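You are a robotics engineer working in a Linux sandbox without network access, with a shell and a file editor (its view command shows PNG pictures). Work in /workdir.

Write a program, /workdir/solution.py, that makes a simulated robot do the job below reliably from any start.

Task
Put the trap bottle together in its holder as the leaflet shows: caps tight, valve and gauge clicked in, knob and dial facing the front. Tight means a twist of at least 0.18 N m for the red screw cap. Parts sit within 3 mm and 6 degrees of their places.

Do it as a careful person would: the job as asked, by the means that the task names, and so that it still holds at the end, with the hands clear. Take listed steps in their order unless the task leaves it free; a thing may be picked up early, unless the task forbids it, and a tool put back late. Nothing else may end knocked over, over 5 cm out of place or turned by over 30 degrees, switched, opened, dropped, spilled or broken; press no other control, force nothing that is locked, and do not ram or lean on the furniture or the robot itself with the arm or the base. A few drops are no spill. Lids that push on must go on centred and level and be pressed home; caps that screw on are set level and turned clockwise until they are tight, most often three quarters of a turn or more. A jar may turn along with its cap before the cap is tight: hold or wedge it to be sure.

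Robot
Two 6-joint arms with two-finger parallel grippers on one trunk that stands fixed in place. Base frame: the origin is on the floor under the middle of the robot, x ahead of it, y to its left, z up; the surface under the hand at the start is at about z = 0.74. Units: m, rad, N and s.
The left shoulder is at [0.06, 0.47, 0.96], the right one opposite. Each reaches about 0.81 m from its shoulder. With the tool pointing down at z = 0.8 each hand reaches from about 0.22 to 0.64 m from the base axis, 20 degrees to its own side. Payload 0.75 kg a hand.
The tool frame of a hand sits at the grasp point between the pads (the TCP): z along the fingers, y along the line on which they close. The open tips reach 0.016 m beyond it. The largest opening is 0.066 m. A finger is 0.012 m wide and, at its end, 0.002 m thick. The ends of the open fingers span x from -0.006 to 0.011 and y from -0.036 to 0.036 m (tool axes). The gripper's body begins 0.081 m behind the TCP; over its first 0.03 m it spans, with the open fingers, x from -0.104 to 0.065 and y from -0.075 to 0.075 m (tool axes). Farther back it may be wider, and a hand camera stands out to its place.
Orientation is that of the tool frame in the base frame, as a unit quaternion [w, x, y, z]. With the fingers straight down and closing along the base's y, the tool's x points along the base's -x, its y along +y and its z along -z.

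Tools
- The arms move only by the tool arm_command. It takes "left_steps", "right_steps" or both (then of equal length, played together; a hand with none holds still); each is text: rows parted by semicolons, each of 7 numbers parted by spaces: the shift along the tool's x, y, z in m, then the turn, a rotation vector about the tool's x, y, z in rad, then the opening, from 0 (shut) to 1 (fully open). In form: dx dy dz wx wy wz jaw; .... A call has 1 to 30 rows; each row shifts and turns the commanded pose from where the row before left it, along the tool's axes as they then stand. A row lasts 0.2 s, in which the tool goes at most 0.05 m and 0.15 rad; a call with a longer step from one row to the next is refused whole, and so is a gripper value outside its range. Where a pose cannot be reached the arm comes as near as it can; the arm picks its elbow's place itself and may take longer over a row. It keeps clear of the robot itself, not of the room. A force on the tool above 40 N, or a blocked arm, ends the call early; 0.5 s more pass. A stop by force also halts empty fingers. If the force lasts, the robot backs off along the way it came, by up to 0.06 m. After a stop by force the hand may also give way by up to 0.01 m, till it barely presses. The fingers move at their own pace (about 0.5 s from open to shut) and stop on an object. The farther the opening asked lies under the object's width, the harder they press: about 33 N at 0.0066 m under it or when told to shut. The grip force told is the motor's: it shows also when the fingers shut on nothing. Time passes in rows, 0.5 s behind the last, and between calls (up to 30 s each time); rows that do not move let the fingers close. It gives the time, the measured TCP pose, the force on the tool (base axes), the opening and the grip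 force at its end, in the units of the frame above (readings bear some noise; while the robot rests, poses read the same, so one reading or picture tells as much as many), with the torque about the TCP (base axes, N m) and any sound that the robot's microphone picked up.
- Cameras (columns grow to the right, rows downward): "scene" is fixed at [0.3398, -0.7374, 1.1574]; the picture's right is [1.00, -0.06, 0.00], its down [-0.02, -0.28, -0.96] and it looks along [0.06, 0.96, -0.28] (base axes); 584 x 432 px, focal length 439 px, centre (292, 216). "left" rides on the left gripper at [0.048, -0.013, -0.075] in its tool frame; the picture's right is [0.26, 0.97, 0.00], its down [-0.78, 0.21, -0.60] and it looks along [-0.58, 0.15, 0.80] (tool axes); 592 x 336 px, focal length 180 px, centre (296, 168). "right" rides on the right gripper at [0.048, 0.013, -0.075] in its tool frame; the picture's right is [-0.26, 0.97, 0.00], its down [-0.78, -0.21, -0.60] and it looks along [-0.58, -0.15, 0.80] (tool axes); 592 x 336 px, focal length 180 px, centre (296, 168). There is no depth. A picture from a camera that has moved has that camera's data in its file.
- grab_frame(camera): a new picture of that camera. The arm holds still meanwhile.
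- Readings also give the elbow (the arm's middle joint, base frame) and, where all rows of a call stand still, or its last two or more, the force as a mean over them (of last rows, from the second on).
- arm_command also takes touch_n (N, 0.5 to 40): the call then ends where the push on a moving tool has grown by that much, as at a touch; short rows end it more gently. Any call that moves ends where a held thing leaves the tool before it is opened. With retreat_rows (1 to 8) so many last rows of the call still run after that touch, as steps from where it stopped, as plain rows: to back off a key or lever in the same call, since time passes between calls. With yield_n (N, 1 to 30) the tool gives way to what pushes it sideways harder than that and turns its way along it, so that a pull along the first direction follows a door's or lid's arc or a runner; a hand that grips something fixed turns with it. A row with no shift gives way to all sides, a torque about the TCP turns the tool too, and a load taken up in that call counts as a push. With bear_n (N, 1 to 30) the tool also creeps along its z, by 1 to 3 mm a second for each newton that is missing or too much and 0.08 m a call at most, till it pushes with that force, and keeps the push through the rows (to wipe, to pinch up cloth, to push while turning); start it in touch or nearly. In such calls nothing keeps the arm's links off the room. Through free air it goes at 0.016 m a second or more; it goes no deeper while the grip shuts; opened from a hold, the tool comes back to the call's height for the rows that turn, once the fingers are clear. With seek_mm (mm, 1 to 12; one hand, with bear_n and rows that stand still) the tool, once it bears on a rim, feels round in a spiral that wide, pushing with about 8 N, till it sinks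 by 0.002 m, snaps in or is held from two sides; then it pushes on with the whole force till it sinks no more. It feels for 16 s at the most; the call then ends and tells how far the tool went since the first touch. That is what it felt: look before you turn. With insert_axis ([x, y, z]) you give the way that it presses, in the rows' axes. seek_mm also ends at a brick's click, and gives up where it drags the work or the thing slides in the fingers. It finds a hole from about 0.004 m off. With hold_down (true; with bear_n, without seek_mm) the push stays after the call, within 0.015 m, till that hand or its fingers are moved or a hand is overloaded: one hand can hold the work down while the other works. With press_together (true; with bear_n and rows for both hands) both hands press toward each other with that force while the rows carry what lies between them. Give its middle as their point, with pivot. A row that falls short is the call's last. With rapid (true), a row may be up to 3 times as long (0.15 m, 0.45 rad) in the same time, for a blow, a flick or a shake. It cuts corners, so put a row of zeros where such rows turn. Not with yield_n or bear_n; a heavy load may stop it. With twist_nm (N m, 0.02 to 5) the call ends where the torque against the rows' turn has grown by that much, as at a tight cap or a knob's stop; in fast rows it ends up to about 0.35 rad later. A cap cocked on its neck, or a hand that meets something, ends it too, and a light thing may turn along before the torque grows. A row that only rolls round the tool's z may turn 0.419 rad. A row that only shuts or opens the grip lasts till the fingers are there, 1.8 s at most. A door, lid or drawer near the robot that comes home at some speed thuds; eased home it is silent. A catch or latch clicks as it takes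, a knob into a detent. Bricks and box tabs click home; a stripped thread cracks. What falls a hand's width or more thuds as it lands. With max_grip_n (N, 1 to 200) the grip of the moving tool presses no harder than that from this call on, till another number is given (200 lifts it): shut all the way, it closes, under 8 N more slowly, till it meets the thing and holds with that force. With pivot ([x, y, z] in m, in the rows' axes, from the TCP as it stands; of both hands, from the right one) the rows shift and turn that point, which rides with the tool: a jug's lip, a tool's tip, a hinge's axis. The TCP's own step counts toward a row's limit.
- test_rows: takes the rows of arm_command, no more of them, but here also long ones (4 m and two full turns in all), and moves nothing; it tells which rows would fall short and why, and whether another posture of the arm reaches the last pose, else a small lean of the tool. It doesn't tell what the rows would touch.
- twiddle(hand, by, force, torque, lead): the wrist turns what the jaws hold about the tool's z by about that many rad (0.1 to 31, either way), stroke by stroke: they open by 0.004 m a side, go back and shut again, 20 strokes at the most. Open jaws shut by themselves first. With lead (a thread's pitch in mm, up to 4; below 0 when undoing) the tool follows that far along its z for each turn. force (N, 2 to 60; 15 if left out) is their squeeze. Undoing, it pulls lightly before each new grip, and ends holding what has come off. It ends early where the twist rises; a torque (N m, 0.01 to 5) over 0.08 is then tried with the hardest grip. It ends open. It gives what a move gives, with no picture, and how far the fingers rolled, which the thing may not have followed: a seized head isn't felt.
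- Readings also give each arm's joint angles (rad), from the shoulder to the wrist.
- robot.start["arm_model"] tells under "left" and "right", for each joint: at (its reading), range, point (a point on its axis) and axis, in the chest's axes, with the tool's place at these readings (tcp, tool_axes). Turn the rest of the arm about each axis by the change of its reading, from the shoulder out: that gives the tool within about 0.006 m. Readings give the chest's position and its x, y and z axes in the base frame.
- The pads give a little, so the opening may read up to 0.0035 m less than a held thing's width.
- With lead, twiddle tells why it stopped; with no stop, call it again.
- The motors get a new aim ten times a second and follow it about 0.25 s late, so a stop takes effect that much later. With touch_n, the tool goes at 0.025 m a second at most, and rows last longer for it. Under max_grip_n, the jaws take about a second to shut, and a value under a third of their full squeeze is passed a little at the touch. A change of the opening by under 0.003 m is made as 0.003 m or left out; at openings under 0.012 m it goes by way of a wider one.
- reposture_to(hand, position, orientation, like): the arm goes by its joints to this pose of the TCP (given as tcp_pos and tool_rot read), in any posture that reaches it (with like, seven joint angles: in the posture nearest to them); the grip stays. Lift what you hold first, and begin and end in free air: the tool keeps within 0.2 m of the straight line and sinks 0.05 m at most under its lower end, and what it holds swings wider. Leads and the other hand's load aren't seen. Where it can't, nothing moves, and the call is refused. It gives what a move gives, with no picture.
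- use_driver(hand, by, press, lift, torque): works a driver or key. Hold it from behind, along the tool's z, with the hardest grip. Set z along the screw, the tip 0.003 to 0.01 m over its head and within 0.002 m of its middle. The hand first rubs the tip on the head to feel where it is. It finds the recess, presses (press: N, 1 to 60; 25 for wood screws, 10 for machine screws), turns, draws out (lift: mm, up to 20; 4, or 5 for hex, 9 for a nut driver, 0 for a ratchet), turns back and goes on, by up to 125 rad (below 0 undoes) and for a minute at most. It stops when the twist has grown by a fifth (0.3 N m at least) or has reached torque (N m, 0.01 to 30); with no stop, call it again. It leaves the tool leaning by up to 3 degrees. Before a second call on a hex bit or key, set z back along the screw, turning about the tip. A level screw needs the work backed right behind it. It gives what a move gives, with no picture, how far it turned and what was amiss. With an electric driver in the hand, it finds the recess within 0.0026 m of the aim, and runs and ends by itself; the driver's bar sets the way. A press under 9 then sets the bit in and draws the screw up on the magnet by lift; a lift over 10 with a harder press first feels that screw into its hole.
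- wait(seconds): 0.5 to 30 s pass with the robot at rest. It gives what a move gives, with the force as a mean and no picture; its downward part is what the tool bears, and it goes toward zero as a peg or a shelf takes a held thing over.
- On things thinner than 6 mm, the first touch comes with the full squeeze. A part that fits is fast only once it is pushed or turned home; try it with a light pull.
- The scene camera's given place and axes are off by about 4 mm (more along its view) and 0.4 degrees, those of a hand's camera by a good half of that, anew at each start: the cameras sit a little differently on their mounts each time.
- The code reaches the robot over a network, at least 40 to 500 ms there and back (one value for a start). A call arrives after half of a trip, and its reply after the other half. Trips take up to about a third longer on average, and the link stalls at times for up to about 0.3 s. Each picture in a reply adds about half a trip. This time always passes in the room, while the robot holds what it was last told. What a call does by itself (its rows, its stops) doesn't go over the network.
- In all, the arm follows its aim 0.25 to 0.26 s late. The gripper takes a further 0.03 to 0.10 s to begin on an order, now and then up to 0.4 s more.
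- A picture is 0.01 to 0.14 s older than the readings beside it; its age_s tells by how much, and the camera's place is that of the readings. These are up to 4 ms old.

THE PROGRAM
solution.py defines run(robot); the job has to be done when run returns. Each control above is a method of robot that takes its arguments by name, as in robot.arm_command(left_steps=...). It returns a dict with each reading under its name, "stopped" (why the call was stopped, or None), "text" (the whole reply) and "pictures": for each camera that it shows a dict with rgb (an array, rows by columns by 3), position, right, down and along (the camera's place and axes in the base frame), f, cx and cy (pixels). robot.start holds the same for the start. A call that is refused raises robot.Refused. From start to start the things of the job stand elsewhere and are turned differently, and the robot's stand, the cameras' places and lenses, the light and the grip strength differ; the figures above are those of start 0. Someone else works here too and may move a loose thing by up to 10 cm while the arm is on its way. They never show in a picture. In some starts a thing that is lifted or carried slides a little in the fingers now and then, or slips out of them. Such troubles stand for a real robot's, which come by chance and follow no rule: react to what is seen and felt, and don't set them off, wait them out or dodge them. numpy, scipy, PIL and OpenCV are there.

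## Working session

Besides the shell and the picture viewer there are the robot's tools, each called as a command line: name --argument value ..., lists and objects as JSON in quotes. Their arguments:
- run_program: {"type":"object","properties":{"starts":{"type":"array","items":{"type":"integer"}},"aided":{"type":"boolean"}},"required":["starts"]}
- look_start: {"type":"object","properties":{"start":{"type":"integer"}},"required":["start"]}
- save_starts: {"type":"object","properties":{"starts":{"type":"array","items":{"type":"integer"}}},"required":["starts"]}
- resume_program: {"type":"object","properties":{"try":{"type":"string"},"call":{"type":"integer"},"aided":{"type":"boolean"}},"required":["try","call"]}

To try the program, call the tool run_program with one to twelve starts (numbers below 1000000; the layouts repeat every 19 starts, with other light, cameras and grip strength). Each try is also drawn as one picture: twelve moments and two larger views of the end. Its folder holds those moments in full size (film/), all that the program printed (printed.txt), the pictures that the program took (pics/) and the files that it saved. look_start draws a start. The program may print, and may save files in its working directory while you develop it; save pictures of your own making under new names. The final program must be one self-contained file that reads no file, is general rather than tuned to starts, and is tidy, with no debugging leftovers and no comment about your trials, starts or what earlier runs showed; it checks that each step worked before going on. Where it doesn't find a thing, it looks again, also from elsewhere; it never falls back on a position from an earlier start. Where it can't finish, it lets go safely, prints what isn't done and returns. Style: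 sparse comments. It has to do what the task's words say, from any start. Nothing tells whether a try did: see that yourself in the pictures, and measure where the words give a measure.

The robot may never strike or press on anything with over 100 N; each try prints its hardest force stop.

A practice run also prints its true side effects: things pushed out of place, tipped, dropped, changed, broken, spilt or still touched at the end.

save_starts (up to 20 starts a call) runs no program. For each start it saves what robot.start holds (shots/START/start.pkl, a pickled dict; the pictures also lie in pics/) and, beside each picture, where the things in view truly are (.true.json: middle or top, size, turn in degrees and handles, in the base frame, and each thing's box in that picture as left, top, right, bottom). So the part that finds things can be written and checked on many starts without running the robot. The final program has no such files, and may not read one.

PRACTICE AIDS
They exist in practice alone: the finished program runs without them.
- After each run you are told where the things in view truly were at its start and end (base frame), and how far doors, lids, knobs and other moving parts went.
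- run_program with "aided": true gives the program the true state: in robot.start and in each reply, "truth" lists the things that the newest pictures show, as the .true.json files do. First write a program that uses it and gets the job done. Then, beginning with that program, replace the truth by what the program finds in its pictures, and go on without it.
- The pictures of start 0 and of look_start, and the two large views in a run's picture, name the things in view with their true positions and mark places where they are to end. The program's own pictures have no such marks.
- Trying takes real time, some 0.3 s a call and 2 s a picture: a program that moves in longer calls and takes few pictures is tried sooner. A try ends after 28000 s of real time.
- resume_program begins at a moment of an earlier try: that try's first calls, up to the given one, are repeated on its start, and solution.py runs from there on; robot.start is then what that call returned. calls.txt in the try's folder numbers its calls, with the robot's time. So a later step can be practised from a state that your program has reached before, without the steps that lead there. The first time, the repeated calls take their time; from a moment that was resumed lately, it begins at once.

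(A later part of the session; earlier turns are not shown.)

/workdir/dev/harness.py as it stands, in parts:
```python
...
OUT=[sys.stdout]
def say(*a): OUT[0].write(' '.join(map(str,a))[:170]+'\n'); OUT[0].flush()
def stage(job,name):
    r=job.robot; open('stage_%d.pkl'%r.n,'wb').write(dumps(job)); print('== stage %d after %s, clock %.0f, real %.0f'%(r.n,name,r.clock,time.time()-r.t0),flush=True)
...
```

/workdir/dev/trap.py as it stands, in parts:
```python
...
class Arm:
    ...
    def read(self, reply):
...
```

run_program --starts '[95,97,98,100,102,104,107,110]' --aided true

```text
start 95: the program ran to its end; ended at 1787 s after 990 calls; force stops 0; side effects: wb outlet cap on the floor; vc orange lead2 a was pushed out of place; picture: runs/031_start95/film.png
truly, at the start (base frame, m): three-neck bottle middle [0.486, -0.144, 0.81], turned 141.0 degrees; long dip tube middle [0.581, 0.229, 0.833], turned -95.0 degrees; short outlet tube middle [0.577, 0.177, 0.876], turned -95.0 degrees; red screw cap middle [0.328, 0.199, 0.749], turned -49.0 degrees; red screw cap middle [0.393, 0.218, 0.749], turned -49.0 degrees; vent valve middle [0.305, -0.025, 0.782], turned -97.0 degrees; vacuum gauge middle [0.305, -0.091, 0.789], turned -97.0 degrees; fitting block middle [0.309, -0.061, 0.753], turned -97.0 degrees; orange lead middle [0.359, -0.302, 0.743]; tube stand middle [0.579, 0.203, 0.806], turned -95.0 degrees; orange plug middle [0.451, -0.279, 0.746], turned 90.0 degrees; orange plug middle [0.451, -0.326, 0.746], turned 90.0 degrees
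truly, at the end (base frame, m): three-neck bottle middle [0.468, 0.089, 0.816], turned -92.0 degrees; long dip tube middle [0.483, 0.126, 0.847], turned -30.0 degrees; short outlet tube middle [0.558, 0.125, 0.751], turned -169.0 degrees; red screw cap middle [0.481, 0.052, 0.883], turned 149.0 degrees; vent valve middle [0.473, 0.089, 0.88], turned -90.0 degrees; vacuum gauge middle [0.416, -0.295, 0.753], turned -105.0 degrees; orange lead middle [0.359, -0.492, 0.743]; orange plug middle [0.451, -0.516, 0.746], turned 90.0 degrees; orange plug middle [0.451, -0.469, 0.746], turned 90.0 degrees; orange lead middle [0.359, -0.397, 0.743]; orange plug middle [0.451, -0.421, 0.746], turned 90.0 degrees; orange plug middle [0.451, -0.374, 0.746], turned 90.0 degrees; orange plug middle [0.449, -0.349, 0.747], turned 80.0 degrees; orange lead middle [0.361, -0.317, 0.743]; orange plug middle [0.45, -0.331, 0.748], turned 72.0 degrees; cartridge block middle [0.538, 0.685, 0.749], turned -90.0 degrees
77 146s TROUBLE the left arm was stopped: stopped in row 7 (left hand): the arm was blocked; the commanded pose is now the measured one
done bottle 65
done long tube 109
320 568s TROUBLE the short tube is nowhere to be seen
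396 720s TROUBLE the short tube is nowhere to be seen
396 720s GAVE UP short tube Failed('the short tube is nowhere to be seen')
513 956s TROUBLE the left cap is nowhere to be seen
678 1206s TROUBLE the left cap is not to be seen on its seat
679 1209s TROUBLE the left arm cannot follow its path
680 1210s TROUBLE the left arm cannot follow its path
681 1210s TROUBLE the left arm cannot follow its path
682 1211s TROUBLE the left arm cannot follow its path
683 1212s TROUBLE the left arm cannot follow its path
684 1213s TROUBLE the left arm cannot follow its path
685 1214s TROUBLE the left arm cannot follow its path
685 1214s GAVE UP left cap Failed('the left arm cannot follow its path')
done right cap 164
done valve 93
985 1771s TROUBLE no way to bring the gauge to its place
985 1771s TROUBLE no way to bring the gauge to its place
985 1771s TROUBLE no way to bring the gauge to its place
985 1771s TROUBLE no way to bring the gauge to its place
985 1771s TROUBLE no way to bring the gauge to its place
985 1771s TROUBLE no way to bring the gauge to its place
985 1771s TROUBLE no way to bring the gauge to its place
985 1771s TROUBLE no way to bring the gauge to its place
985 1771s TROUBLE no way to bring the gauge to its place
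985 1771s GAVE UP gauge Failed('no way to bring the gauge to its place')

start 97: the program ran to its end; ended at 2280 s after 1123 calls; force stops 0; side effects: none; picture: runs/031_start97/film.png
truly, at the start (base frame, m): three-neck bottle middle [0.599, -0.196, 0.81], turned 170.0 degrees; long dip tube middle [0.516, 0.191, 0.833], turned -85.0 degrees; short outlet tube middle [0.521, 0.139, 0.876], turned -85.0 degrees; red screw cap middle [0.404, 0.186, 0.749], turned -126.0 degrees; red screw cap middle [0.36, 0.005, 0.749], turned -18.0 degrees; vent valve middle [0.337, -0.096, 0.782], turned -87.0 degrees; vacuum gauge middle [0.348, -0.161, 0.789], turned -87.0 degrees; yellow vial middle [0.51, 0.715, 0.774], turned -90.0 degrees; fitting block middle [0.347, -0.131, 0.753], turned -87.0 degrees; blue vial middle [0.562, 0.715, 0.774], turned -90.0 degrees; red vial middle [0.614, 0.715, 0.774], turned -90.0 degrees; vial block middle [0.588, 0.715, 0.749], turned -90.0 degrees; tap block middle [0.588, 0.65, 0.749], turned -90.0 degrees; valve part block middle [0.498, 0.9, 0.749], turned -90.0 degrees; cartridge block middle [0.588, 0.585, 0.749], turned -90.0 degrees; green vial middle [0.666, 0.715, 0.774], turned -90.0 degrees
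truly, at the end (base frame, m): three-neck bottle middle [0.519, -0.01, 0.816], turned -93.0 degrees; long dip tube middle [0.687, 0.009, 0.749], turned -38.0 degrees; short outlet tube middle [0.593, 0.126, 0.751], turned -75.0 degrees; red screw cap middle [0.535, 0.026, 0.883], turned 87.0 degrees; red screw cap middle [0.53, -0.048, 0.883], turned 7.0 degrees; vent valve middle [0.525, -0.013, 0.88], turned -80.0 degrees; vacuum gauge middle [0.455, -0.053, 0.769], turned 15.0 degrees; orange lead middle [0.409, -0.592, 0.743]; orange lead middle [0.409, -0.497, 0.743]; orange lead middle [0.409, -0.402, 0.743]; orange plug middle [0.501, -0.569, 0.746], turned 90.0 degrees; orange plug middle [0.501, -0.52, 0.746], turned 90.0 degrees; orange plug middle [0.501, -0.615, 0.746], turned 90.0 degrees; orange plug middle [0.501, -0.474, 0.746], turned 90.0 degrees; yellow vial middle [0.51, 0.715, 0.774], turned -90.0 degrees; orange plug middle [0.501, -0.425, 0.746], turned 90.0 degrees
done bottle 46
211 420s TROUBLE the long tube is nowhere to be seen
258 521s TROUBLE no way to bring the long tube to its place
258 521s TROUBLE no way to bring the long tube to its place
258 521s TROUBLE no way to bring the long tube to its place
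258 521s TROUBLE no way to bring the long tube to its place
258 521s TROUBLE no way to bring the long tube to its place
258 521s TROUBLE no way to bring the long tube to its place
258 521s TROUBLE no way to bring the long tube to its place
258 521s TROUBLE no way to bring the long tube to its place
258 521s GAVE UP long tube Failed('no way to bring the long tube to its place')
377 773s TROUBLE the short tube is nowhere to be seen
466 976s TROUBLE the short tube is nowhere to be seen
466 976s GAVE UP short tube Failed('the short tube is nowhere to be seen')
done left cap 157
done right cap 146
838 1686s TROUBLE the valve is not where it was
done valve 147
1037 2086s TROUBLE the gauge is nowhere to be seen
1119 2268s TROUBLE the gauge is nowhere to be seen
1119 2268s GAVE UP gauge Failed('the gauge is nowhere to be seen')

start 98: the program ran to its end; ended at 1703 s after 899 calls; force stops 0; side effects: wb valve on the floor; picture: runs/031_start98/film.png
truly, at the start (base frame, m): three-neck bottle middle [0.504, -0.19, 0.81], turned 75.0 degrees; long dip tube middle [0.568, 0.136, 0.833], turned -67.0 degrees; short outlet tube middle [0.588, 0.088, 0.876], turned -67.0 degrees; red screw cap middle [0.477, 0.236, 0.749], turned 33.0 degrees; red screw cap middle [0.374, 0.08, 0.749], turned -108.0 degrees; vent valve middle [0.31, -0.123, 0.782], turned -91.0 degrees; vacuum gauge middle [0.316, -0.188, 0.789], turned -91.0 degrees; fitting block middle [0.317, -0.158, 0.753], turned -91.0 degrees; tube stand middle [0.578, 0.112, 0.806], turned -67.0 degrees; orange lead middle [0.359, -0.352, 0.743]; orange plug middle [0.451, -0.329, 0.746], turned 90.0 degrees
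truly, at the end (base frame, m): three-neck bottle middle [0.469, 0.04, 0.816], turned -91.0 degrees; long dip tube middle [0.548, 0.074, 0.749], turned 20.0 degrees; short outlet tube middle [0.647, -0.144, 0.751], turned -123.0 degrees; red screw cap middle [0.483, 0.076, 0.883], turned -121.0 degrees; red screw cap middle [0.482, 0.002, 0.883], turned -113.0 degrees; vacuum gauge middle [0.316, -0.187, 0.789], turned -91.0 degrees; orange lead middle [0.359, -0.542, 0.743]; orange lead middle [0.359, -0.447, 0.743]; orange plug middle [0.451, -0.566, 0.746], turned 90.0 degrees; orange plug middle [0.451, -0.519, 0.746], turned 90.0 degrees; orange plug middle [0.451, -0.471, 0.746], turned 90.0 degrees; orange plug middle [0.451, -0.424, 0.746], turned 90.0 degrees; orange lead middle [0.359, -0.352, 0.743]; orange plug middle [0.451, -0.376, 0.746], turned 90.0 degrees; yellow vial middle [0.46, 0.765, 0.774], turned -90.0 degrees; cartridge block middle [0.538, 0.635, 0.749], turned -90.0 degrees
done bottle 67
236 446s TROUBLE the long tube is nowhere to be seen
320 613s TROUBLE the long tube is nowhere to be seen
320 613s GAVE UP long tube Failed('the long tube is nowhere to be seen')
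408 795s TROUBLE no way to bring the short tube to its place
408 795s TROUBLE no way to bring the short tube to its place
408 795s TROUBLE no way to bring the short tube to its place
408 795s TROUBLE no way to bring the short tube to its place
408 795s TROUBLE no way to bring the short tube to its place
408 795s TROUBLE no way to bring the short tube to its place
408 795s TROUBLE no way to bring the short tube to its place
408 795s TROUBLE no way to bring the short tube to its place
408 795s TROUBLE no way to bring the short tube to its place
408 795s GAVE UP short tube Failed('no way to bring the short tube to its place')
done left cap 186
done right cap 115
818 1548s TROUBLE the valve is nowhere to be seen
894 1689s TROUBLE the valve is nowhere to be seen
894 1689s GAVE UP valve Failed('the valve is nowhere to be seen')

start 100: the program ran to its end; ended at 1635 s after 879 calls; force stops 0; side effects: none; picture: runs/031_start100/film.png
truly, at the start (base frame, m): three-neck bottle middle [0.484, -0.227, 0.81], turned -2.0 degrees; long dip tube middle [0.571, 0.114, 0.833], turned -78.0 degrees; short outlet tube middle [0.582, 0.064, 0.876], turned -78.0 degrees; red screw cap middle [0.452, 0.202, 0.749], turned 38.0 degrees; red screw cap middle [0.349, 0.12, 0.749], turned -97.0 degrees; vent valve middle [0.291, -0.027, 0.782], turned -85.0 degrees; vacuum gauge middle [0.304, -0.091, 0.789], turned -85.0 degrees; fitting block middle [0.302, -0.061, 0.753], turned -85.0 degrees; yellow vial middle [0.46, 0.765, 0.774], turned -90.0 degrees; blue vial middle [0.512, 0.765, 0.774], turned -90.0 degrees; orange lead middle [0.359, -0.352, 0.743]; orange plug middle [0.451, -0.329, 0.746], turned 90.0 degrees; red vial middle [0.564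, 0.765, 0.774], turned -90.0 degrees; tap block middle [0.538, 0.7, 0.749], turned -90.0 degrees; vial block middle [0.538, 0.765, 0.749], turned -90.0 degrees; cartridge block middle [0.538, 0.635, 0.749], turned -90.0 degrees
truly, at the end (base frame, m): three-neck bottle middle [0.469, 0.039, 0.816], turned -94.0 degrees; long dip tube middle [0.485, 0.075, 0.847], turned 12.0 degrees; short outlet tube middle [0.633, -0.071, 0.751], turned -133.0 degrees; red screw cap middle [0.485, 0.075, 0.883], turned -128.0 degrees; red screw cap middle [0.48, 0.002, 0.883], turned -45.0 degrees; vacuum gauge middle [0.304, -0.091, 0.789], turned -85.0 degrees; orange lead middle [0.359, -0.542, 0.743]; orange lead middle [0.359, -0.447, 0.743]; orange plug middle [0.451, -0.519, 0.746], turned 90.0 degrees; orange plug middle [0.451, -0.566, 0.746], turned 90.0 degrees; orange plug middle [0.451, -0.471, 0.746], turned 90.0 degrees; orange plug middle [0.451, -0.424, 0.746], turned 90.0 degrees; orange lead middle [0.359, -0.352, 0.743]; orange plug middle [0.451, -0.376, 0.746], turned 90.0 degrees; yellow vial middle [0.46, 0.765, 0.774], turned -90.0 degrees; cartridge block middle [0.538, 0.635, 0.749], turned -90.0 degrees
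71 129s TROUBLE the right arm was stopped: stopped in row 8 (right hand): the held thing left the tool; the commanded pose is now the measured one
done bottle 97
done long tube 83
273 484s TROUBLE the right arm was stopped: stopped in row 27 (right hand): the held thing left the tool; the commanded pose is now the measured one
299 544s TROUBLE no way to bring the short tube to its place
299 544s TROUBLE no way to bring the short tube to its place
299 544s TROUBLE no way to bring the short tube to its place
299 544s TROUBLE no way to bring the short tube to its place
299 544s TROUBLE no way to bring the short tube to its place
299 544s TROUBLE no way to bring the short tube to its place
299 544s TROUBLE no way to bring the short tube to its place
299 544s TROUBLE no way to bring the short tube to its place
299 544s GAVE UP short tube Failed('no way to bring the short tube to its place')
done left cap 149
520 963s TROUBLE the right cap is not where it was
done right cap 235
798 1480s TROUBLE the valve is nowhere to be seen
874 1620s TROUBLE the valve is nowhere to be seen
874 1620s GAVE UP valve Failed('the valve is nowhere to be seen')

start 102: the program ran to its end; ended at 1557 s after 912 calls; force stops 0; side effects: none; picture: runs/031_start102/film.png
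truly, at the start (base frame, m): three-neck bottle middle [0.444, -0.173, 0.81], turned 2.0 degrees; long dip tube middle [0.597, 0.236, 0.833], turned -103.0 degrees; short outlet tube middle [0.585, 0.185, 0.876], turned -103.0 degrees; red screw cap middle [0.325, 0.256, 0.749], turned -63.0 degrees; red screw cap middle [0.347, 0.109, 0.749], turned -165.0 degrees; vent valve middle [0.312, -0.119, 0.782], turned -102.0 degrees; vacuum gauge middle [0.306, -0.184, 0.789], turned -102.0 degrees; yellow vial middle [0.46, 0.765, 0.774], turned -90.0 degrees; blue vial middle [0.512, 0.765, 0.774], turned -90.0 degrees; fitting block middle [0.312, -0.155, 0.753], turned -102.0 degrees; tap block middle [0.538, 0.7, 0.749], turned -90.0 degrees; red vial middle [0.564, 0.765, 0.774], turned -90.0 degrees; vial block middle [0.538, 0.765, 0.749], turned -90.0 degrees; cartridge block middle [0.538, 0.635, 0.749], turned -90.0 degrees; valve part block middle [0.448, 0.95, 0.749], turned -90.0 degrees; green vial middle [0.616, 0.765, 0.774], turned -90.0 degrees
truly, at the end (base frame, m): three-neck bottle middle [0.47, 0.04, 0.816], turned -92.0 degrees; long dip tube middle [0.484, 0.077, 0.847], turned -59.0 degrees; red screw cap middle [0.485, 0.077, 0.883], turned -31.0 degrees; red screw cap middle [0.482, 0.003, 0.883], turned 85.0 degrees; vent valve middle [0.475, 0.039, 0.88], turned -90.0 degrees; orange lead middle [0.359, -0.542, 0.743]; orange lead middle [0.359, -0.447, 0.743]; orange plug middle [0.451, -0.566, 0.746], turned 90.0 degrees; orange plug middle [0.451, -0.519, 0.746], turned 90.0 degrees; orange plug middle [0.451, -0.471, 0.746], turned 90.0 degrees; orange plug middle [0.451, -0.424, 0.746], turned 90.0 degrees; orange lead middle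 [0.359, -0.352, 0.743]; cartridge block middle [0.538, 0.635, 0.749], turned -90.0 degrees; yellow vial middle [0.46, 0.765, 0.774], turned -90.0 degrees; orange plug middle [0.451, -0.376, 0.746], turned 90.0 degrees; tap block middle [0.538, 0.7, 0.749], turned -90.0 degrees
done bottle 72
done long tube 89
284 490s TROUBLE no way to bring the short tube to its place
284 490s TROUBLE no way to bring the short tube to its place
284 490s TROUBLE no way to bring the short tube to its place
284 490s TROUBLE no way to bring the short tube to its place
284 490s TROUBLE no way to bring the short tube to its place
284 490s TROUBLE no way to bring the short tube to its place
284 490s TROUBLE no way to bring the short tube to its place
284 490s TROUBLE no way to bring the short tube to its place
284 490s TROUBLE no way to bring the short tube to its place
284 490s GAVE UP short tube Failed('no way to bring the short tube to its place')
368 660s TROUBLE the left cap is not where it was
done left cap 217
done right cap 135
done valve 126
done gauge 143

start 104: the program ran to its end; ended at 1975 s after 971 calls; force stops 1, the hardest at 46 N; side effects: wb dip cap on the floor; picture: runs/031_start104/film.png
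truly, at the start (base frame, m): three-neck bottle middle [0.523, -0.042, 0.81], turned -64.0 degrees; long dip tube middle [0.511, 0.332, 0.833], turned -103.0 degrees; short outlet tube middle [0.499, 0.281, 0.876], turned -103.0 degrees; red screw cap middle [0.371, 0.206, 0.749], turned -177.0 degrees; red screw cap middle [0.397, 0.112, 0.749], turned -178.0 degrees; vent valve middle [0.313, -0.002, 0.782], turned -62.0 degrees; vacuum gauge middle [0.35, -0.056, 0.789], turned -62.0 degrees; fitting block middle [0.336, -0.03, 0.753], turned -62.0 degrees; tube stand middle [0.505, 0.307, 0.806], turned -103.0 degrees; orange lead middle [0.359, -0.302, 0.743]; orange plug middle [0.451, -0.279, 0.746], turned 90.0 degrees; orange plug middle [0.451, -0.326, 0.746], turned 90.0 degrees; orange plug middle [0.451, -0.374, 0.746], turned 90.0 degrees; orange lead middle [0.359, -0.397, 0.743]; orange plug middle [0.451, -0.421, 0.746], turned 90.0 degrees
truly, at the end (base frame, m): three-neck bottle middle [0.468, 0.09, 0.816], turned -94.0 degrees; long dip tube middle [0.483, 0.126, 0.847], turned 28.0 degrees; short outlet tube middle [0.598, 0.015, 0.751], turned -92.0 degrees; red screw cap middle [0.483, 0.126, 0.883], turned 64.0 degrees; vent valve middle [0.473, 0.089, 0.88], turned -94.0 degrees; vacuum gauge middle [0.481, 0.088, 0.936], turned -93.0 degrees; orange lead middle [0.359, -0.492, 0.743]; orange plug middle [0.451, -0.516, 0.746], turned 90.0 degrees; orange lead middle [0.359, -0.397, 0.743]; orange plug middle [0.451, -0.469, 0.746], turned 90.0 degrees; orange plug middle [0.451, -0.421, 0.746], turned 90.0 degrees; orange plug middle [0.451, -0.374, 0.746], turned 90.0 degrees; orange lead middle [0.359, -0.302, 0.743]; orange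 plug middle [0.451, -0.326, 0.746], turned 90.0 degrees; tube stand middle [0.505, 0.307, 0.806], turned -103.0 degrees; cartridge block middle [0.538, 0.685, 0.749], turned -90.0 degrees
done bottle 48
done long tube 115
243 504s TROUBLE no way to bring the short tube to its place
243 504s TROUBLE no way to bring the short tube to its place
243 504s TROUBLE no way to bring the short tube to its place
243 504s TROUBLE no way to bring the short tube to its place
243 504s TROUBLE no way to bring the short tube to its place
243 504s TROUBLE no way to bring the short tube to its place
243 504s TROUBLE no way to bring the short tube to its place
243 504s TROUBLE no way to bring the short tube to its place
243 504s TROUBLE no way to bring the short tube to its place
243 504s GAVE UP short tube Failed('no way to bring the short tube to its place')
done left cap 133
379 808s TROUBLE the right cap is not where it was
470 1014s TROUBLE the right cap is nowhere to be seen
546 1179s TROUBLE the right cap is nowhere to be seen
546 1179s GAVE UP right cap Failed('the right cap is nowhere to be seen')
672 1412s TROUBLE the valve does not go in
done valve 197
797 1661s TROUBLE the right arm was stopped: stopped in row 1 (right hand): the force on the tool passed its limit at 46 N (the readings are from after the stop); the com
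873 1791s TROUBLE the gauge is not to be seen on its seat
done gauge 222

start 107: the program ran to its end; ended at 2443 s after 1820 calls; force stops 0; side effects: wb outlet on the floor; wb outlet cap on the floor; picture: runs/031_start107/film.png
truly, at the start (base frame, m): three-neck bottle middle [0.477, -0.188, 0.81], turned 172.0 degrees; long dip tube middle [0.467, 0.26, 0.833], turned -105.0 degrees; short outlet tube middle [0.453, 0.21, 0.876], turned -105.0 degrees; red screw cap middle [0.309, 0.264, 0.749], turned -110.0 degrees; red screw cap middle [0.315, 0.143, 0.749], turned -48.0 degrees; vent valve middle [0.326, -0.077, 0.782], turned -84.0 degrees; vacuum gauge middle [0.34, -0.141, 0.789], turned -84.0 degrees; tube stand middle [0.46, 0.235, 0.806], turned -105.0 degrees; fitting block middle [0.337, -0.111, 0.753], turned -84.0 degrees; orange lead middle [0.359, -0.352, 0.743]; orange plug middle [0.451, -0.329, 0.746], turned 90.0 degrees; orange plug middle [0.451, -0.376, 0.746], turned 90.0 degrees; orange plug middle [0.451, -0.424, 0.746], turned 90.0 degrees; orange lead middle [0.359, -0.447, 0.743]; leaflet middle [0.729, 0.036, 0.873], turned -72.0 degrees; orange plug middle [0.451, -0.471, 0.746], turned 90.0 degrees
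truly, at the end (base frame, m): three-neck bottle middle [0.47, 0.04, 0.816], turned -93.0 degrees; long dip tube middle [0.546, 0.116, 0.749], turned 36.0 degrees; vent valve middle [0.476, 0.04, 0.879], turned -92.0 degrees; vacuum gauge middle [0.484, 0.039, 0.936], turned -91.0 degrees; orange lead middle [0.359, -0.542, 0.743]; orange lead middle [0.359, -0.447, 0.743]; orange plug middle [0.451, -0.566, 0.746], turned 90.0 degrees; orange plug middle [0.451, -0.519, 0.746], turned 90.0 degrees; orange plug middle [0.451, -0.471, 0.746], turned 90.0 degrees; orange plug middle [0.451, -0.424, 0.746], turned 90.0 degrees; orange lead middle [0.359, -0.352, 0.743]; orange plug middle [0.451, -0.376, 0.746], turned 90.0 degrees; cartridge block middle [0.538, 0.635, 0.749], turned -90.0 degrees; yellow vial middle [0.46, 0.765, 0.774], turned -90.0 degrees; tap block middle [0.538, 0.7, 0.749], turned -90.0 degrees; blue vial middle [0.512, 0.765, 0.774], turned -90.0 degrees
done bottle 65
218 389s TROUBLE no way to bring the long tube to its place
218 389s TROUBLE no way to bring the long tube to its place
218 389s TROUBLE no way to bring the long tube to its place
218 389s TROUBLE no way to bring the long tube to its place
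218 389s TROUBLE no way to bring the long tube to its place
218 389s TROUBLE no way to bring the long tube to its place
218 389s TROUBLE no way to bring the long tube to its place
218 389s TROUBLE no way to bring the long tube to its place
218 389s TROUBLE no way to bring the long tube to its place
218 389s GAVE UP long tube Failed('no way to bring the long tube to its place')
326 596s TROUBLE the short tube is nowhere to be seen
402 743s TROUBLE the short tube is nowhere to be seen
402 743s GAVE UP short tube Failed('the short tube is nowhere to be seen')
done left cap 128
639 1181s TROUBLE the right cap is nowhere to be seen
715 1321s TROUBLE the right cap is nowhere to be seen
715 1321s GAVE UP right cap Failed('the right cap is nowhere to be seen')
done valve 87
1021 1732s TROUBLE the gauge does not go in
1126 1823s TROUBLE the gauge does not go in
1252 1931s TROUBLE the gauge does not go in
1370 2033s TROUBLE the gauge does not go in
1483 2131s TROUBLE the gauge does not go in
1611 2240s TROUBLE the gauge does not go in
1741 2351s TROUBLE the gauge does not go in
done gauge 1011

start 110: the program ran to its end; ended at 2033 s after 1023 calls; force stops 0; side effects: wb gauge on the floor; picture: runs/031_start110/film.png
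truly, at the start (base frame, m): three-neck bottle middle [0.488, -0.181, 0.81], turned 0.0 degrees; long dip tube middle [0.464, 0.235, 0.833], turned -97.0 degrees; short outlet tube middle [0.457, 0.183, 0.876], turned -97.0 degrees; red screw cap middle [0.342, 0.247, 0.749], turned -90.0 degrees; red screw cap middle [0.392, 0.111, 0.749], turned 95.0 degrees; vent valve middle [0.33, -0.145, 0.782], turned -101.0 degrees; vacuum gauge middle [0.325, -0.211, 0.789], turned -101.0 degrees; fitting block middle [0.331, -0.181, 0.753], turned -101.0 degrees; yellow vial middle [0.46, 0.765, 0.774], turned -90.0 degrees; blue vial middle [0.512, 0.765, 0.774], turned -90.0 degrees; tap block middle [0.538, 0.7, 0.749], turned -90.0 degrees; red vial middle [0.564, 0.765, 0.774], turned -90.0 degrees; vial block middle [0.538, 0.765, 0.749], turned -90.0 degrees; cartridge block middle [0.538, 0.635, 0.749], turned -90.0 degrees; orange lead middle [0.359, -0.352, 0.743]; orange plug middle [0.451, -0.329, 0.746], turned 90.0 degrees
truly, at the end (base frame, m): three-neck bottle middle [0.47, 0.039, 0.816], turned -91.0 degrees; long dip tube middle [0.577, 0.179, 0.749], turned 171.0 degrees; short outlet tube middle [0.471, 0.232, 0.759], turned 130.0 degrees; red screw cap middle [0.929, 0.489, 0.757], turned 24.0 degrees; red screw cap middle [0.483, 0.002, 0.883], turned -138.0 degrees; vent valve middle [0.475, 0.04, 0.88], turned -94.0 degrees; orange lead middle [0.359, -0.542, 0.743]; orange lead middle [0.359, -0.447, 0.743]; orange plug middle [0.451, -0.519, 0.746], turned 90.0 degrees; orange plug middle [0.451, -0.566, 0.746], turned 90.0 degrees; orange plug middle [0.451, -0.471, 0.746], turned 90.0 degrees; orange plug middle [0.451, -0.424, 0.746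], turned 90.0 degrees; orange lead middle [0.359, -0.352, 0.743]; orange plug middle [0.451, -0.376, 0.746], turned 90.0 degrees; yellow vial middle [0.46, 0.765, 0.774], turned -90.0 degrees; cartridge block middle [0.538, 0.635, 0.749], turned -90.0 degrees
done bottle 68
147 267s TROUBLE no way to bring the long tube to its place
147 267s TROUBLE no way to bring the long tube to its place
147 267s TROUBLE no way to bring the long tube to its place
147 267s TROUBLE no way to bring the long tube to its place
147 267s TROUBLE no way to bring the long tube to its place
147 267s TROUBLE no way to bring the long tube to its place
147 267s TROUBLE no way to bring the long tube to its place
147 267s TROUBLE no way to bring the long tube to its place
147 267s TROUBLE no way to bring the long tube to its place
147 267s GAVE UP long tube Failed('no way to bring the long tube to its place')
281 608s TROUBLE the short tube is nowhere to be seen
377 839s TROUBLE the short tube is nowhere to be seen
377 839s GAVE UP short tube Failed('the short tube is nowhere to be seen')
484 1035s TROUBLE the left cap is nowhere to be seen
560 1174s TROUBLE the left cap is nowhere to be seen
560 1174s GAVE UP left cap Failed('the left cap is nowhere to be seen')
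done right cap 158
done valve 96
934 1853s TROUBLE the gauge is nowhere to be seen
1018 2020s TROUBLE the gauge is nowhere to be seen
1018 2020s GAVE UP gauge Failed('the gauge is nowhere to be seen')
```

```bash
cd /workdir; python - <<'E'
s=open('dev/harness.py').read()
s=s.replace("def say(*a): OUT[0].write(' '.join(map(str,a))[:170]+'\\n'); OUT[0].flush()","""LAST=[None]
def say(*a):
    t=' '.join(map(str,a))[:130]
    if t.split(' ',2)[-1]!=LAST[0]: OUT[0].write(t+'\\n'); OUT[0].flush()
    LAST[0]=t.split(' ',2)[-1]""")
open('dev/harness.py','w').write(s)
E
for s in 95 97 98 100; do echo "=== $s"; grep -A1 "DROPPED\| find " runs/031_start$s/log.txt | grep -v "^--\|== stage\|plan \|find stand\|find block" | tail -n +4 | cut -c1-130 | sed 's/  */ /g'; done
```

```text
=== 95
 truth stand: d[-3.1 2.9 -0.2] yaw -95/-95 tilt 0.0/0 | block: d[-2.9 1.7 -0. ] yaw -97/-97 tilt 0.0/0 | bottle: d[-1.7 
 119 205s DROPPED long tube [ 522.8 175.7 1038.2]
 136 240s hunt long tube [0.03, 0.07, 0.07, 0.07, 0.06, 0.07, 0.06, 0.07, 0.06, 0.07, 0.06] [ 15.7 -15.1 43.6 358.4 373. 77.1
 136 240s find long tube [0.6, 0.33, 0.24, 0.04, 0.07]
 143 262s find long tube [0.58, 0.39, 0.22, 0.07, 0.07]
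 truth long tube: d[-2.3 2.1 -0.5] yaw -75/-76 tilt 86.2/86
 229 392s DROPPED short tube [488.5 66.1 943.3]
 246 420s find short tube [0.1, 0.09, 0.05, 0.08, 0.05, 0.03, 0.05, 0.01]
 284 495s hunt short tube [0.02, 0.05, 0.03, 0.04, 0.04, 0.03, 0.04, 0.03, 0.04, 0.04, 0.04] [ -2.3 -5.2 16.4 412.1 -136.4
 284 495s find short tube [0.13, 0.07, 0.07, 0.05, 0.07, 0.09, 0.07, 0.05]
 320 568s find short tube [0.07, 0.12, 0.04, 0.08, 0.06, 0.07, 0.12, 0.02]
 truth short tube true [0.558, 0.125, 0.751]
 360 647s find short tube [0.09, 0.05, 0.12, 0.06, 0.08, 0.02, 0.06, 0.01]
 396 720s hunt short tube [0.05, 0.06, 0.09, 0.09, 0.07, 0.07, 0.08, 0.06, 0.09, 0.05, 0.06] [ -0.5 -0.7 -1.7 -34.5 46.4 -2.
 396 720s find short tube [0.08, 0.05, 0.03, 0.08, 0.05, 0.06, 0.09, 0.02]
 truth short tube true [0.558, 0.125, 0.751]
 415 758s DROPPED left cap [348.6 253.5 830.8]
 433 798s find left cap [0.17, 0.06, 0.05, 0.15, 0.09, 0.04, 0.2, 0.05, 0.09, 0.04]
 440 817s find left cap [0.18, 0.04, 0.15, 0.03, 0.13, 0.06, 0.03, 0.03]
 477 886s find left cap [0.15, 0.03, 0.15, 0.04, 0.12, 0.06, 0.04, 0.03]
 513 956s find left cap [0.15, 0.03, 0.13, 0.05, 0.13, 0.1, -0.02, 0.04]
 truth left cap true [0.328, 0.199, 0.749]
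 553 1032s find left cap [0.17, 0.05, 0.09, 0.13, 0.19, 0.11, 0.17, 0.13, 0.01, 0.03]
 560 1054s find left cap [0.12, 0.12, 0.03, 0.56, 0.03]
 truth left cap: d[-2.7 1.8 1.7] yaw -96/-96 tilt 89.7/90
 699 1244s DROPPED right cap [402.9 166.6 910.6]
 717 1280s find right cap [0.73, 0.52, 0.28, -0.02, -0.03, 0.01]
 truth right cap: d[-3.4 2.4 0.7] yaw 145/-49 tilt 0.0/0
 865 1529s DROPPED valve [338.8 -17.1 857.7]
 883 1571s find valve [0.34, 0.25, 0.11, 0.49, 0.02, 0.03]
 889 1590s hunt valve [0.02, 0.05, 0.05, 0.04, 0.05, 0.05, 0.06, 0.05, 0.05, 0.05, 0.07] [ -0.8 -2.6 1.6 299.9 -317. -
 889 1590s find valve [0.36, 0.25, 0.12, 0.5, 0.02, 0.07]
 truth valve: d[-2.7 1.9 0.2] yaw -9/77 tilt 89.1/90
 960 1713s DROPPED gauge [450.6 61.8 950.7]
 977 1742s hunt gauge [0.01, 0.05, 0.05, 0.04, 0.05, 0.06, 0.03, 0.04, 0.02, 0.04, 0.02] [ 2.6 1.4 -7.4 294.8 256.1 -80.7]
 977 1742s find gauge [0.08, 0.13, 0.08, 0.27, 0.17, 0.15, 0.08, 0.06]
 985 1771s hunt gauge [0.01, 0.05, 0.03, 0.05, 0.05, 0.03, 0.05, 0.03, 0.04, 0.03, 0.04] [ 2.3 1.2 -7.4 294.8 260.6 -10
 985 1771s find gauge [0.16, 0.07, 0.07, 0.32, 0.15, 0.16, 0.08, 0.05]
 truth gauge: d[-1.3 1.2 -0.8] yaw -103/-105 tilt 91.1/91
=== 97
 truth stand: d[ 2.5 5.8 -0.1] yaw -84/-85 tilt 0.0/0 | block: d[ 4.7 4. -0. ] yaw -86/-87 tilt 0.0/0 | bottle: d[5.7 6
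 102 178s DROPPED long tube [ 523.5 135.7 1057.9]
 119 212s find long tube [0.3, 0.26, 0.28, 0.08, 0.05]
 126 235s find long tube [0.24, 0.26, 0.23, 0.08, 0.06]
 163 307s hunt long tube [0.04, 0.11, 0.07, 0.09, 0.1, 0.08, 0.1, 0.08, 0.1, 0.06, 0.08] [ -0.8 2. -1.1 36.2 400. -25.6]
 163 307s find long tube [0.23, 0.26, 0.21, 0.11, 0.05]
 170 331s hunt long tube [0.01, 0.09, 0.09, 0.09, 0.08, 0.09, 0.08, 0.06, 0.05, 0.08, 0.05] [ 2. 0. 0.8 -344.7 -110.5 
 170 331s find long tube [0.21, 0.21, 0.22, 0.09, 0.05]
 205 398s hunt long tube [0.04, 0.12, 0.07, 0.09, 0.08, 0.1, 0.1, 0.08, 0.11, 0.09, 0.07] [ -0.8 2. -1.2 36.3 399. -25.7]
 205 398s find long tube [0.29, 0.23, 0.28, 0.12, 0.08]
 211 420s hunt long tube [0.04, 0.11, 0.1, 0.1, 0.08, 0.08, 0.11, 0.09, 0.07, 0.11, 0.09] [ -0.4 1.8 -1.9 32.6 382.3 -23.8]
 211 420s find long tube [0.23, 0.27, 0.23, 0.11, 0.1]
 truth long tube true [0.687, 0.009, 0.749]
 251 497s find long tube [0.29, 0.29, 0.28, 0.07, 0.06]
 258 521s hunt long tube [0.03, 0.06, 0.05, 0.05, 0.06, 0.04, 0.07, 0.05, 0.06, 0.06, 0.04] [ -0.2 2.1 4.3 -362.9 -125.2 
 258 521s find long tube [0.29, 0.28, 0.58, 0.07, 0.06]
 truth long tube: d[ 5.2 6.8 -0.8] yaw -29/-38 tilt 86.6/86
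 274 551s DROPPED short tube [488.3 74.6 939.9]
 291 579s find short tube [0.06, 0.25, 0.11, 0.28, 0.12, 0.04, 0.02, 0.01]
 298 604s find short tube [0.11, 0.21, 0.06, 0.1, 0.13, 0.14, 0.02, 0.02]
 335 676s find short tube [0.16, 0.22, 0.08, 0.13, 0.13, 0.2, 0.02, 0.03]
 342 703s find short tube [0.14, 0.24, 0.08, 0.12, 0.09, 0.17, 0.02, 0.02]
 377 773s find short tube [0.15, 0.14, 0.08, 0.15, 0.09, 0.16, 0.02, 0.02]
 truth short tube true [0.593, 0.126, 0.751]
 417 854s find short tube [0.11, 0.17, 0.08, 0.26, 0.13, 0.29, 0.02, 0.02]
 424 880s find short tube [0.12, 0.21, 0.21, 0.12, 0.11, 0.24, 0.03, 0.02]
 459 950s find short tube [0.14, 0.17, 0.06, 0.2, 0.16, 0.11, 0.01, 0.03]
 466 976s find short tube [0.15, 0.23, 0.08, 0.12, 0.17, 0.1, 0.01, 0.03]
 truth short tube true [0.593, 0.126, 0.751]
 483 1010s DROPPED left cap [460.5 35.7 933.2]
 500 1040s hunt left cap [0.02, 0.04, 0.04, 0.05, 0.05, 0.06, 0.03, 0.05, 0.03, 0.03, 0.04] [ -14.2 13.8 54.1 -232. -341.4 
 500 1040s find left cap [0.43, 0.55, 0.17, 0.09, 0.02, 0.06]
 507 1059s hunt left cap [0.03, 0.06, 0.06, 0.04, 0.08, 0.02, 0.05, 0.05, 0.02, 0.06, 0.03] [ -0.5 1.7 27.7 -22. 141.6 5.2
 507 1059s find left cap [0.48, 0.62, 0.14, -0.02, 0.08]
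 truth left cap: d[3. 4.1 1.3] yaw -15/92 tilt 179.6/180
 643 1313s DROPPED right cap [449.6 -12.2 864.9]
 661 1349s find right cap [0.29, 0.06, 0.03, 0.26, 0.06, -0.02, 0.64, 0.03]
 667 1366s find right cap [0.25, 0.05, 0.04, 0.2, 0.08, 0.02, 0.65, 0.03]
 truth right cap: d[4.4 3.9 1.3] yaw 179/179 tilt 90.5/90
 788 1588s DROPPED valve [492.6 -6.9 913.3]
 805 1618s hunt valve [0.02, 0.05, 0.05, 0.05, 0.05, 0.06, 0.04, 0.05, 0.04, 0.05, 0.02] [ 6. -3.3 16.4 225.3 363.3 55.9]
 805 1618s find valve [0.53, 0.37, 0.11, 0.08, 0.06, 0.07]
 812 1640s find valve [0.52, 0.34, 0.17, 0.08, 0.02, 0.07]
 truth valve: d[3.2 3.7 0.3] yaw 156/69 tilt 89.6/90
 858 1736s find valve [0.5, 0.33, 0.25, 0.07, 0.08, 0.05]
 865 1757s find valve [0.51, 0.35, 0.26, 0.13, 0.03, 0.07]
 truth valve: d[3.5 3.8 0.2] yaw 74/-12 tilt 88.8/90
 936 1864s DROPPED gauge [474.5 -28.9 947.3]
 954 1900s hunt gauge [0.03, 0.09, 0.08, 0.05, 0.05, 0.01, 0.03, 0.03, 0.05, 0.02, 0.03] [ -0.1 3.3 -16. 296.8 -295.7 -6
 954 1900s find gauge [0.01, 0.05, 0.08, 0.03, -0.02, 0.11, 0.04, 0.09]
 992 1973s find gauge [0.07, 0.15, 0.07, 0.18, 0.07, 0.15, 0.05, 0.03]
 1000 2003s find gauge [0.05, 0.09, 0.07, 0.15, 0.19, 0.15, 0.05, 0.04]
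 1036 2072s hunt gauge [0.04, 0.08, 0.09, 0.08, 0.08, 0.08, 0.06, 0.06, 0.06, 0.09, 0.08] [ -2. 2.8 -5.6 75.5 -267.5 
 1036 2072s find gauge [0.06, 0.06, 0.09, 0.14, 0.16, 0.18, 0.04, 0.09]
 1037 2086s hunt gauge [0.03, 0.05, 0.05, 0.07, 0.06, 0.07, 0.04, 0.03, 0.04, 0.05, 0.04] [ 4.2 -0.8 -2.2 -378.3 -259.4 
 1037 2086s find gauge [0.07, 0.06, 0.09, 0.14, 0.16, 0.18, 0.07, 0.09]
 truth gauge true [0.455, -0.053, 0.769]
 1076 2160s find gauge [0.07, 0.07, 0.06, 0.13, 0.15, 0.13, 0.06, 0.05]
 1082 2184s hunt gauge [0.02, 0.05, 0.06, 0.05, 0.05, 0.05, 0.04, 0.06, 0.06, 0.04, 0.05] [ 2.7 2. 1.6 -296.7 -27.3 -
 1082 2184s find gauge [0.06, 0.06, 0.05, 0.13, 0.1, 0.12, 0.06, 0.07]
 1118 2256s find gauge [0.08, 0.06, 0.08, 0.15, 0.12, 0.17, 0.03, 0.03]
 1119 2268s hunt gauge [0.02, 0.06, 0.04, 0.03, 0.05, 0.06, 0.02, 0.04, 0.04, 0.02, 0.04] [ 3.2 -2.5 11.5 161.9 263.3 -11.5]
 1119 2268s find gauge [0.08, 0.06, 0.08, 0.15, 0.16, 0.12, 0.02, 0.06]
 truth gauge true [0.455, -0.053, 0.769]
=== 98
 truth stand: d[ 2.3 1.5 -0.2] yaw -67/-67 tilt 0.0/0 | block: d[ 1.2 1.8 -0. ] yaw -91/-91 tilt 0.0/0 | bottle: d[1.5 0
 121 193s DROPPED long tube [ 517.1 132. 1034.4]
 138 222s hunt long tube [0.02, 0.05, 0.04, 0.06, 0.05, 0.05, 0.06, 0.06, 0.04, 0.06, 0.06] [ -0.6 4.9 12.5 -107.3 -374.2 
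 138 222s find long tube [0.31, 0.29, 0.3, 0.06, 0.07]
 146 250s hunt long tube [0.02, 0.06, 0.06, 0.04, 0.05, 0.05, 0.05, 0.04, 0.06, 0.06, 0.05] [ -1.1 4.1 12.6 -340.6 -118.9 
 146 250s find long tube [0.28, 0.29, 0.24, 0.06, 0.11]
 183 316s hunt long tube [0.07, 0.13, 0.1, 0.1, 0.1, 0.12, 0.09, 0.09, 0.13, 0.08, 0.12] [ -1.9 -2.5 -5.5 -376.6 225. -4
 183 316s find long tube [0.4, 0.36, 0.27, 0.13, 0.08]
 192 350s hunt long tube [0.07, 0.13, 0.1, 0.11, 0.09, 0.1, 0.09, 0.1, 0.13, 0.12, 0.1] [ -2. -2.8 -6.3 -372.1 228.7 -51
 192 350s find long tube [0.27, 0.27, 0.27, 0.13, 0.08]
 228 416s hunt long tube [0.06, 0.09, 0.08, 0.1, 0.11, 0.09, 0.08, 0.09, 0.07, 0.09, 0.1] [ -0.3 0.4 2.1 -209.1 154. -
 228 416s find long tube [0.26, 0.34, 0.25, 0.11, 0.14]
 236 446s hunt long tube [0.02, 0.14, 0.11, 0.09, 0.09, 0.11, 0.09, 0.06, 0.12, 0.1, 0.06] [ -2.3 0.1 -5.4 -263.1 -337.8 
 236 446s find long tube [0.26, 0.29, 0.32, 0.06, 0.14]
 truth long tube true [0.548, 0.074, 0.749]
 276 518s find long tube [0.25, 0.25, 0.25, 0.07, 0.06]
 312 584s hunt long tube [0.04, 0.11, 0.11, 0.08, 0.11, 0.08, 0.11, 0.1, 0.11, 0.08, 0.07] [ -2.9 -2.4 -8.2 55.2 380.4 12.9]
 312 584s find long tube [0.26, 0.27, 0.38, 0.11, 0.1]
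 320 613s hunt long tube [0.04, 0.11, 0.11, 0.08, 0.1, 0.1, 0.08, 0.1, 0.11, 0.08, 0.04] [ -2.8 -2.3 -8.1 68.2 385.2 49.1]
 320 613s find long tube [0.26, 0.27, 0.31, 0.11, 0.1]
 truth long tube true [0.548, 0.074, 0.749]
 338 644s DROPPED short tube [484.4 15.7 945.4]
 355 673s hunt short tube [0.03, 0.06, 0.06, 0.05, 0.03, 0.06, 0.03, 0.08, 0.05, 0.05, 0.06] [ -1.6 -3.3 -4.4 -206.1 115.6
 355 673s find short tube [0.49, 0.09, 0.32, 0.2, 0.08, 0.07]
 362 695s hunt short tube [0.02, 0.08, 0.05, 0.05, 0.05, 0.06, 0.06, 0.04, 0.06, 0.05, 0.06] [ -1.9 -4.3 -9. -204.2 112. 
 362 695s find short tube [0.19, 0.2, 0.13, 0.07, 0.13, 0.11, 0.08, 0.07]
 400 766s hunt short tube [0.06, 0.1, 0.13, 0.1, 0.13, 0.11, 0.11, 0.12, 0.09, 0.08, 0.1] [ -1.7 -2.3 -2.9 -193.1 121.8 
 400 766s find short tube [0.19, 0.22, 0.06, 0.08, 0.14, 0.1, 0.13, 0.03]
 408 795s hunt short tube [0.06, 0.13, 0.12, 0.12, 0.1, 0.12, 0.12, 0.09, 0.12, 0.08, 0.05] [ -2.2 -2. -6.8 -177.4 98. 
 408 795s find short tube [0.35, 0.07, 0.08, 0.07, 0.15, 0.1, 0.13, 0.03]
 truth short tube: d[ 1.6 -0.1 -3.3] yaw -120/-123 tilt 94.9/99
 427 833s DROPPED left cap [445.7 156.7 875.3]
 444 865s find left cap [0.45, 0.63, 0.16, 0.09, 0.02, 0.03]
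 451 883s hunt left cap [0.01, 0.04, 0.04, 0.04, 0.03, 0.04, 0.04, 0.04, 0.03, 0.03, 0.04] [ -7.9 -19.6 61.8 332.9 -117.4 
 451 883s find left cap [0.48, 0.65, 0.13, 0.01, 0.01, 0.04]
 truth left cap: d[-9.1 27.8 1.1] yaw 149/-108 tilt 179.7/0
 609 1159s DROPPED right cap [449.2 21.8 947.9]
 626 1186s find right cap [0.67, 0.44, 0.17, 0.06, 0.3, 0.15, 0.04, 0.02]
 truth right cap: d[0.6 0.7 0.7] yaw 145/3 tilt 0.0/0
 726 1371s DROPPED valve [359.2 -62.8 838.4]
 744 1412s hunt valve [0.01, 0.05, 0.04, 0.04, 0.04, 0.04, 0.03, 0.04, 0.04, 0.05, 0.03] [ 3.3 3.4 8. -385.9 282. -4
 744 1412s find valve [0.1, 0.11, 0.12, 0.1, 0.12, 0.1, 0.05, 0.05]
 782 1480s find valve [0.08, 0.11, 0.05, 0.08, 0.05, 0.1, 0.04, 0.07]
 818 1548s find valve [0.08, 0.08, 0.07, 0.08, 0.08, 0.05, 0.04, 0.05]
 truth valve true [0.375, -0.302, 0.011]
 858 1622s find valve [0.07, 0.05, 0.1, 0.08, 0.06, 0.09, 0.02, 0.06]
 894 1689s hunt valve [0.03, 0.05, 0.06, 0.04, 0.06, 0.05, 0.06, 0.06, 0.03, 0.03, 0.03] [ -3.1 -5.6 19.1 298.1 -126.6 8
 894 1689s find valve [0.09, 0.07, 0.08, 0.08, 0.09, 0.05, 0.03, 0.06]
 truth valve true [0.375, -0.302, 0.011]
=== 100
 truth stand: d[ 3.7 -2. -0.2] yaw -78/-78 tilt 0.0/0 | block: d[ 2.5 -1.1 -0. ] yaw -85/-85 tilt 0.0/0 | bottle: d[ 2.6 
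 72 130s DROPPED bottle [ 474.3 -120.3 799.5]
 91 166s find bottle [0.28, 0.03]
 truth bottle: d[ 2.8 -2.3 0. ] yaw 145/146 tilt 0.0/0
 154 250s DROPPED long tube [ 519.7 86.6 1026.6]
 171 279s hunt long tube [0.02, 0.08, 0.09, 0.05, 0.09, 0.1, 0.08, 0.06, 0.07, 0.08, 0.04] [ -0. 1.5 5.5 -217.5 42. 
 171 279s find long tube [0.57, 0.39, 0.35, 0.1, 0.09]
 178 303s hunt long tube [0.03, 0.04, 0.05, 0.04, 0.05, 0.03, 0.02, 0.05, 0.07, 0.06, 0.05] [ 1. 3. 11.9 -220.7 124.7 
 178 303s find long tube [0.52, 0.36, 0.33, 0.07, 0.17]
 truth long tube: d[ 4.8 0.8 -2.6] yaw 172/173 tilt 86.6/86
 237 400s DROPPED short tube [564.9 43.9 931.7]
 254 428s hunt short tube [0.01, 0.02, 0.01, 0.02, 0.05, 0.03, 0.02, 0.02, 0.03, 0.02, 0.03] [ -11.3 0.1 38.5 54.8 -407.4
 254 428s find short tube [0.43, 0.07, 0.09, 0.07, 0.25, 0.12, 0.05, 0.05]
 261 453s hunt short tube [0.02, 0.02, 0.02, 0.02, 0.02, 0.05, 0.02, 0.03, 0.02, 0.02, 0.02] [ -11.3 0.3 38.5 48.2 -411.7
 261 453s find short tube [0.55, 0.06, 0.15, 0.06, 0.07, 0.05]
 truth short tube: d[ 3.7 -2.7 -1.1] yaw 52/-133 tilt 99.4/99
 274 485s DROPPED short tube [502.6 -95.4 794.3]
 292 517s find short tube [0.32, 0.13, 0.1, 0.07, 0.17, 0.04, 0.04, 0.02]
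 299 544s find short tube [0.53, 0.07, 0.2, 0.09, 0.04, 0.02]
 truth short tube: d[ 2.5 -2.6 -1. ] yaw -124/-133 tilt 99.2/99
 320 587s DROPPED left cap [490.4 120. 957.4]
 337 615s find left cap [0.2, 0.09, 0.19, 0.14, 0.6, 0.01]
 344 635s find left cap [0.18, 0.16, 0.62, 0.01]
 truth left cap: d[ 3.6 -1.6 1.4] yaw -172/-172 tilt 90.4/90
 469 858s DROPPED right cap [358.6 103.8 789.4]
 489 906s find right cap [0.48, 0.05, 0.06, 0.62, 0.19, 0.02, 0.08, 0.02]
 496 924s find right cap [0.48, 0.64, 0.14, 0.03, 0.03, 0.03]
 truth right cap: d[ 19.9 65.7 -47.6] yaw 109/-96 tilt 179.7/0
 537 1008s find right cap [0.27, 0.04, 0.25, 0.05, 0.25, 0.67, 0.08]
 544 1025s hunt right cap [0.04, 0.09, 0.09, 0.08, 0.06, 0.06, 0.08, 0.04, 0.06, 0.07, 0.06] [ -10. 9.9 42.6 -198.1 -83.8
 544 1025s find right cap [0.23, 0.19, 0.07, 0.64, 0.09]
 truth right cap: d[ 4.2 -0.9 1.4] yaw 149/-30 tilt 90.0/90
 705 1301s DROPPED valve [362.7 -14.7 842.3]
 724 1344s find valve [0.08, 0.09, 0.14, 0.11, 0.1, 0.08, 0.03, 0.04]
 762 1412s find valve [0.08, 0.05, 0.09, 0.1, 0.1, 0.07, 0.04, 0.06]
 798 1480s find valve [0.07, 0.08, 0.08, 0.06, 0.1, 0.06, 0.04, 0.06]
 truth valve true [0.208, -0.066, 0.057]
 838 1554s find valve [0.07, 0.09, 0.07, 0.06, 0.09, 0.06, 0.02, 0.06]
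 874 1620s find valve [0.02, 0.03, 0.05, 0.03, 0.04, 0.08, 0.04, 0.04]
 truth valve true [0.208, -0.066, 0.057]
```

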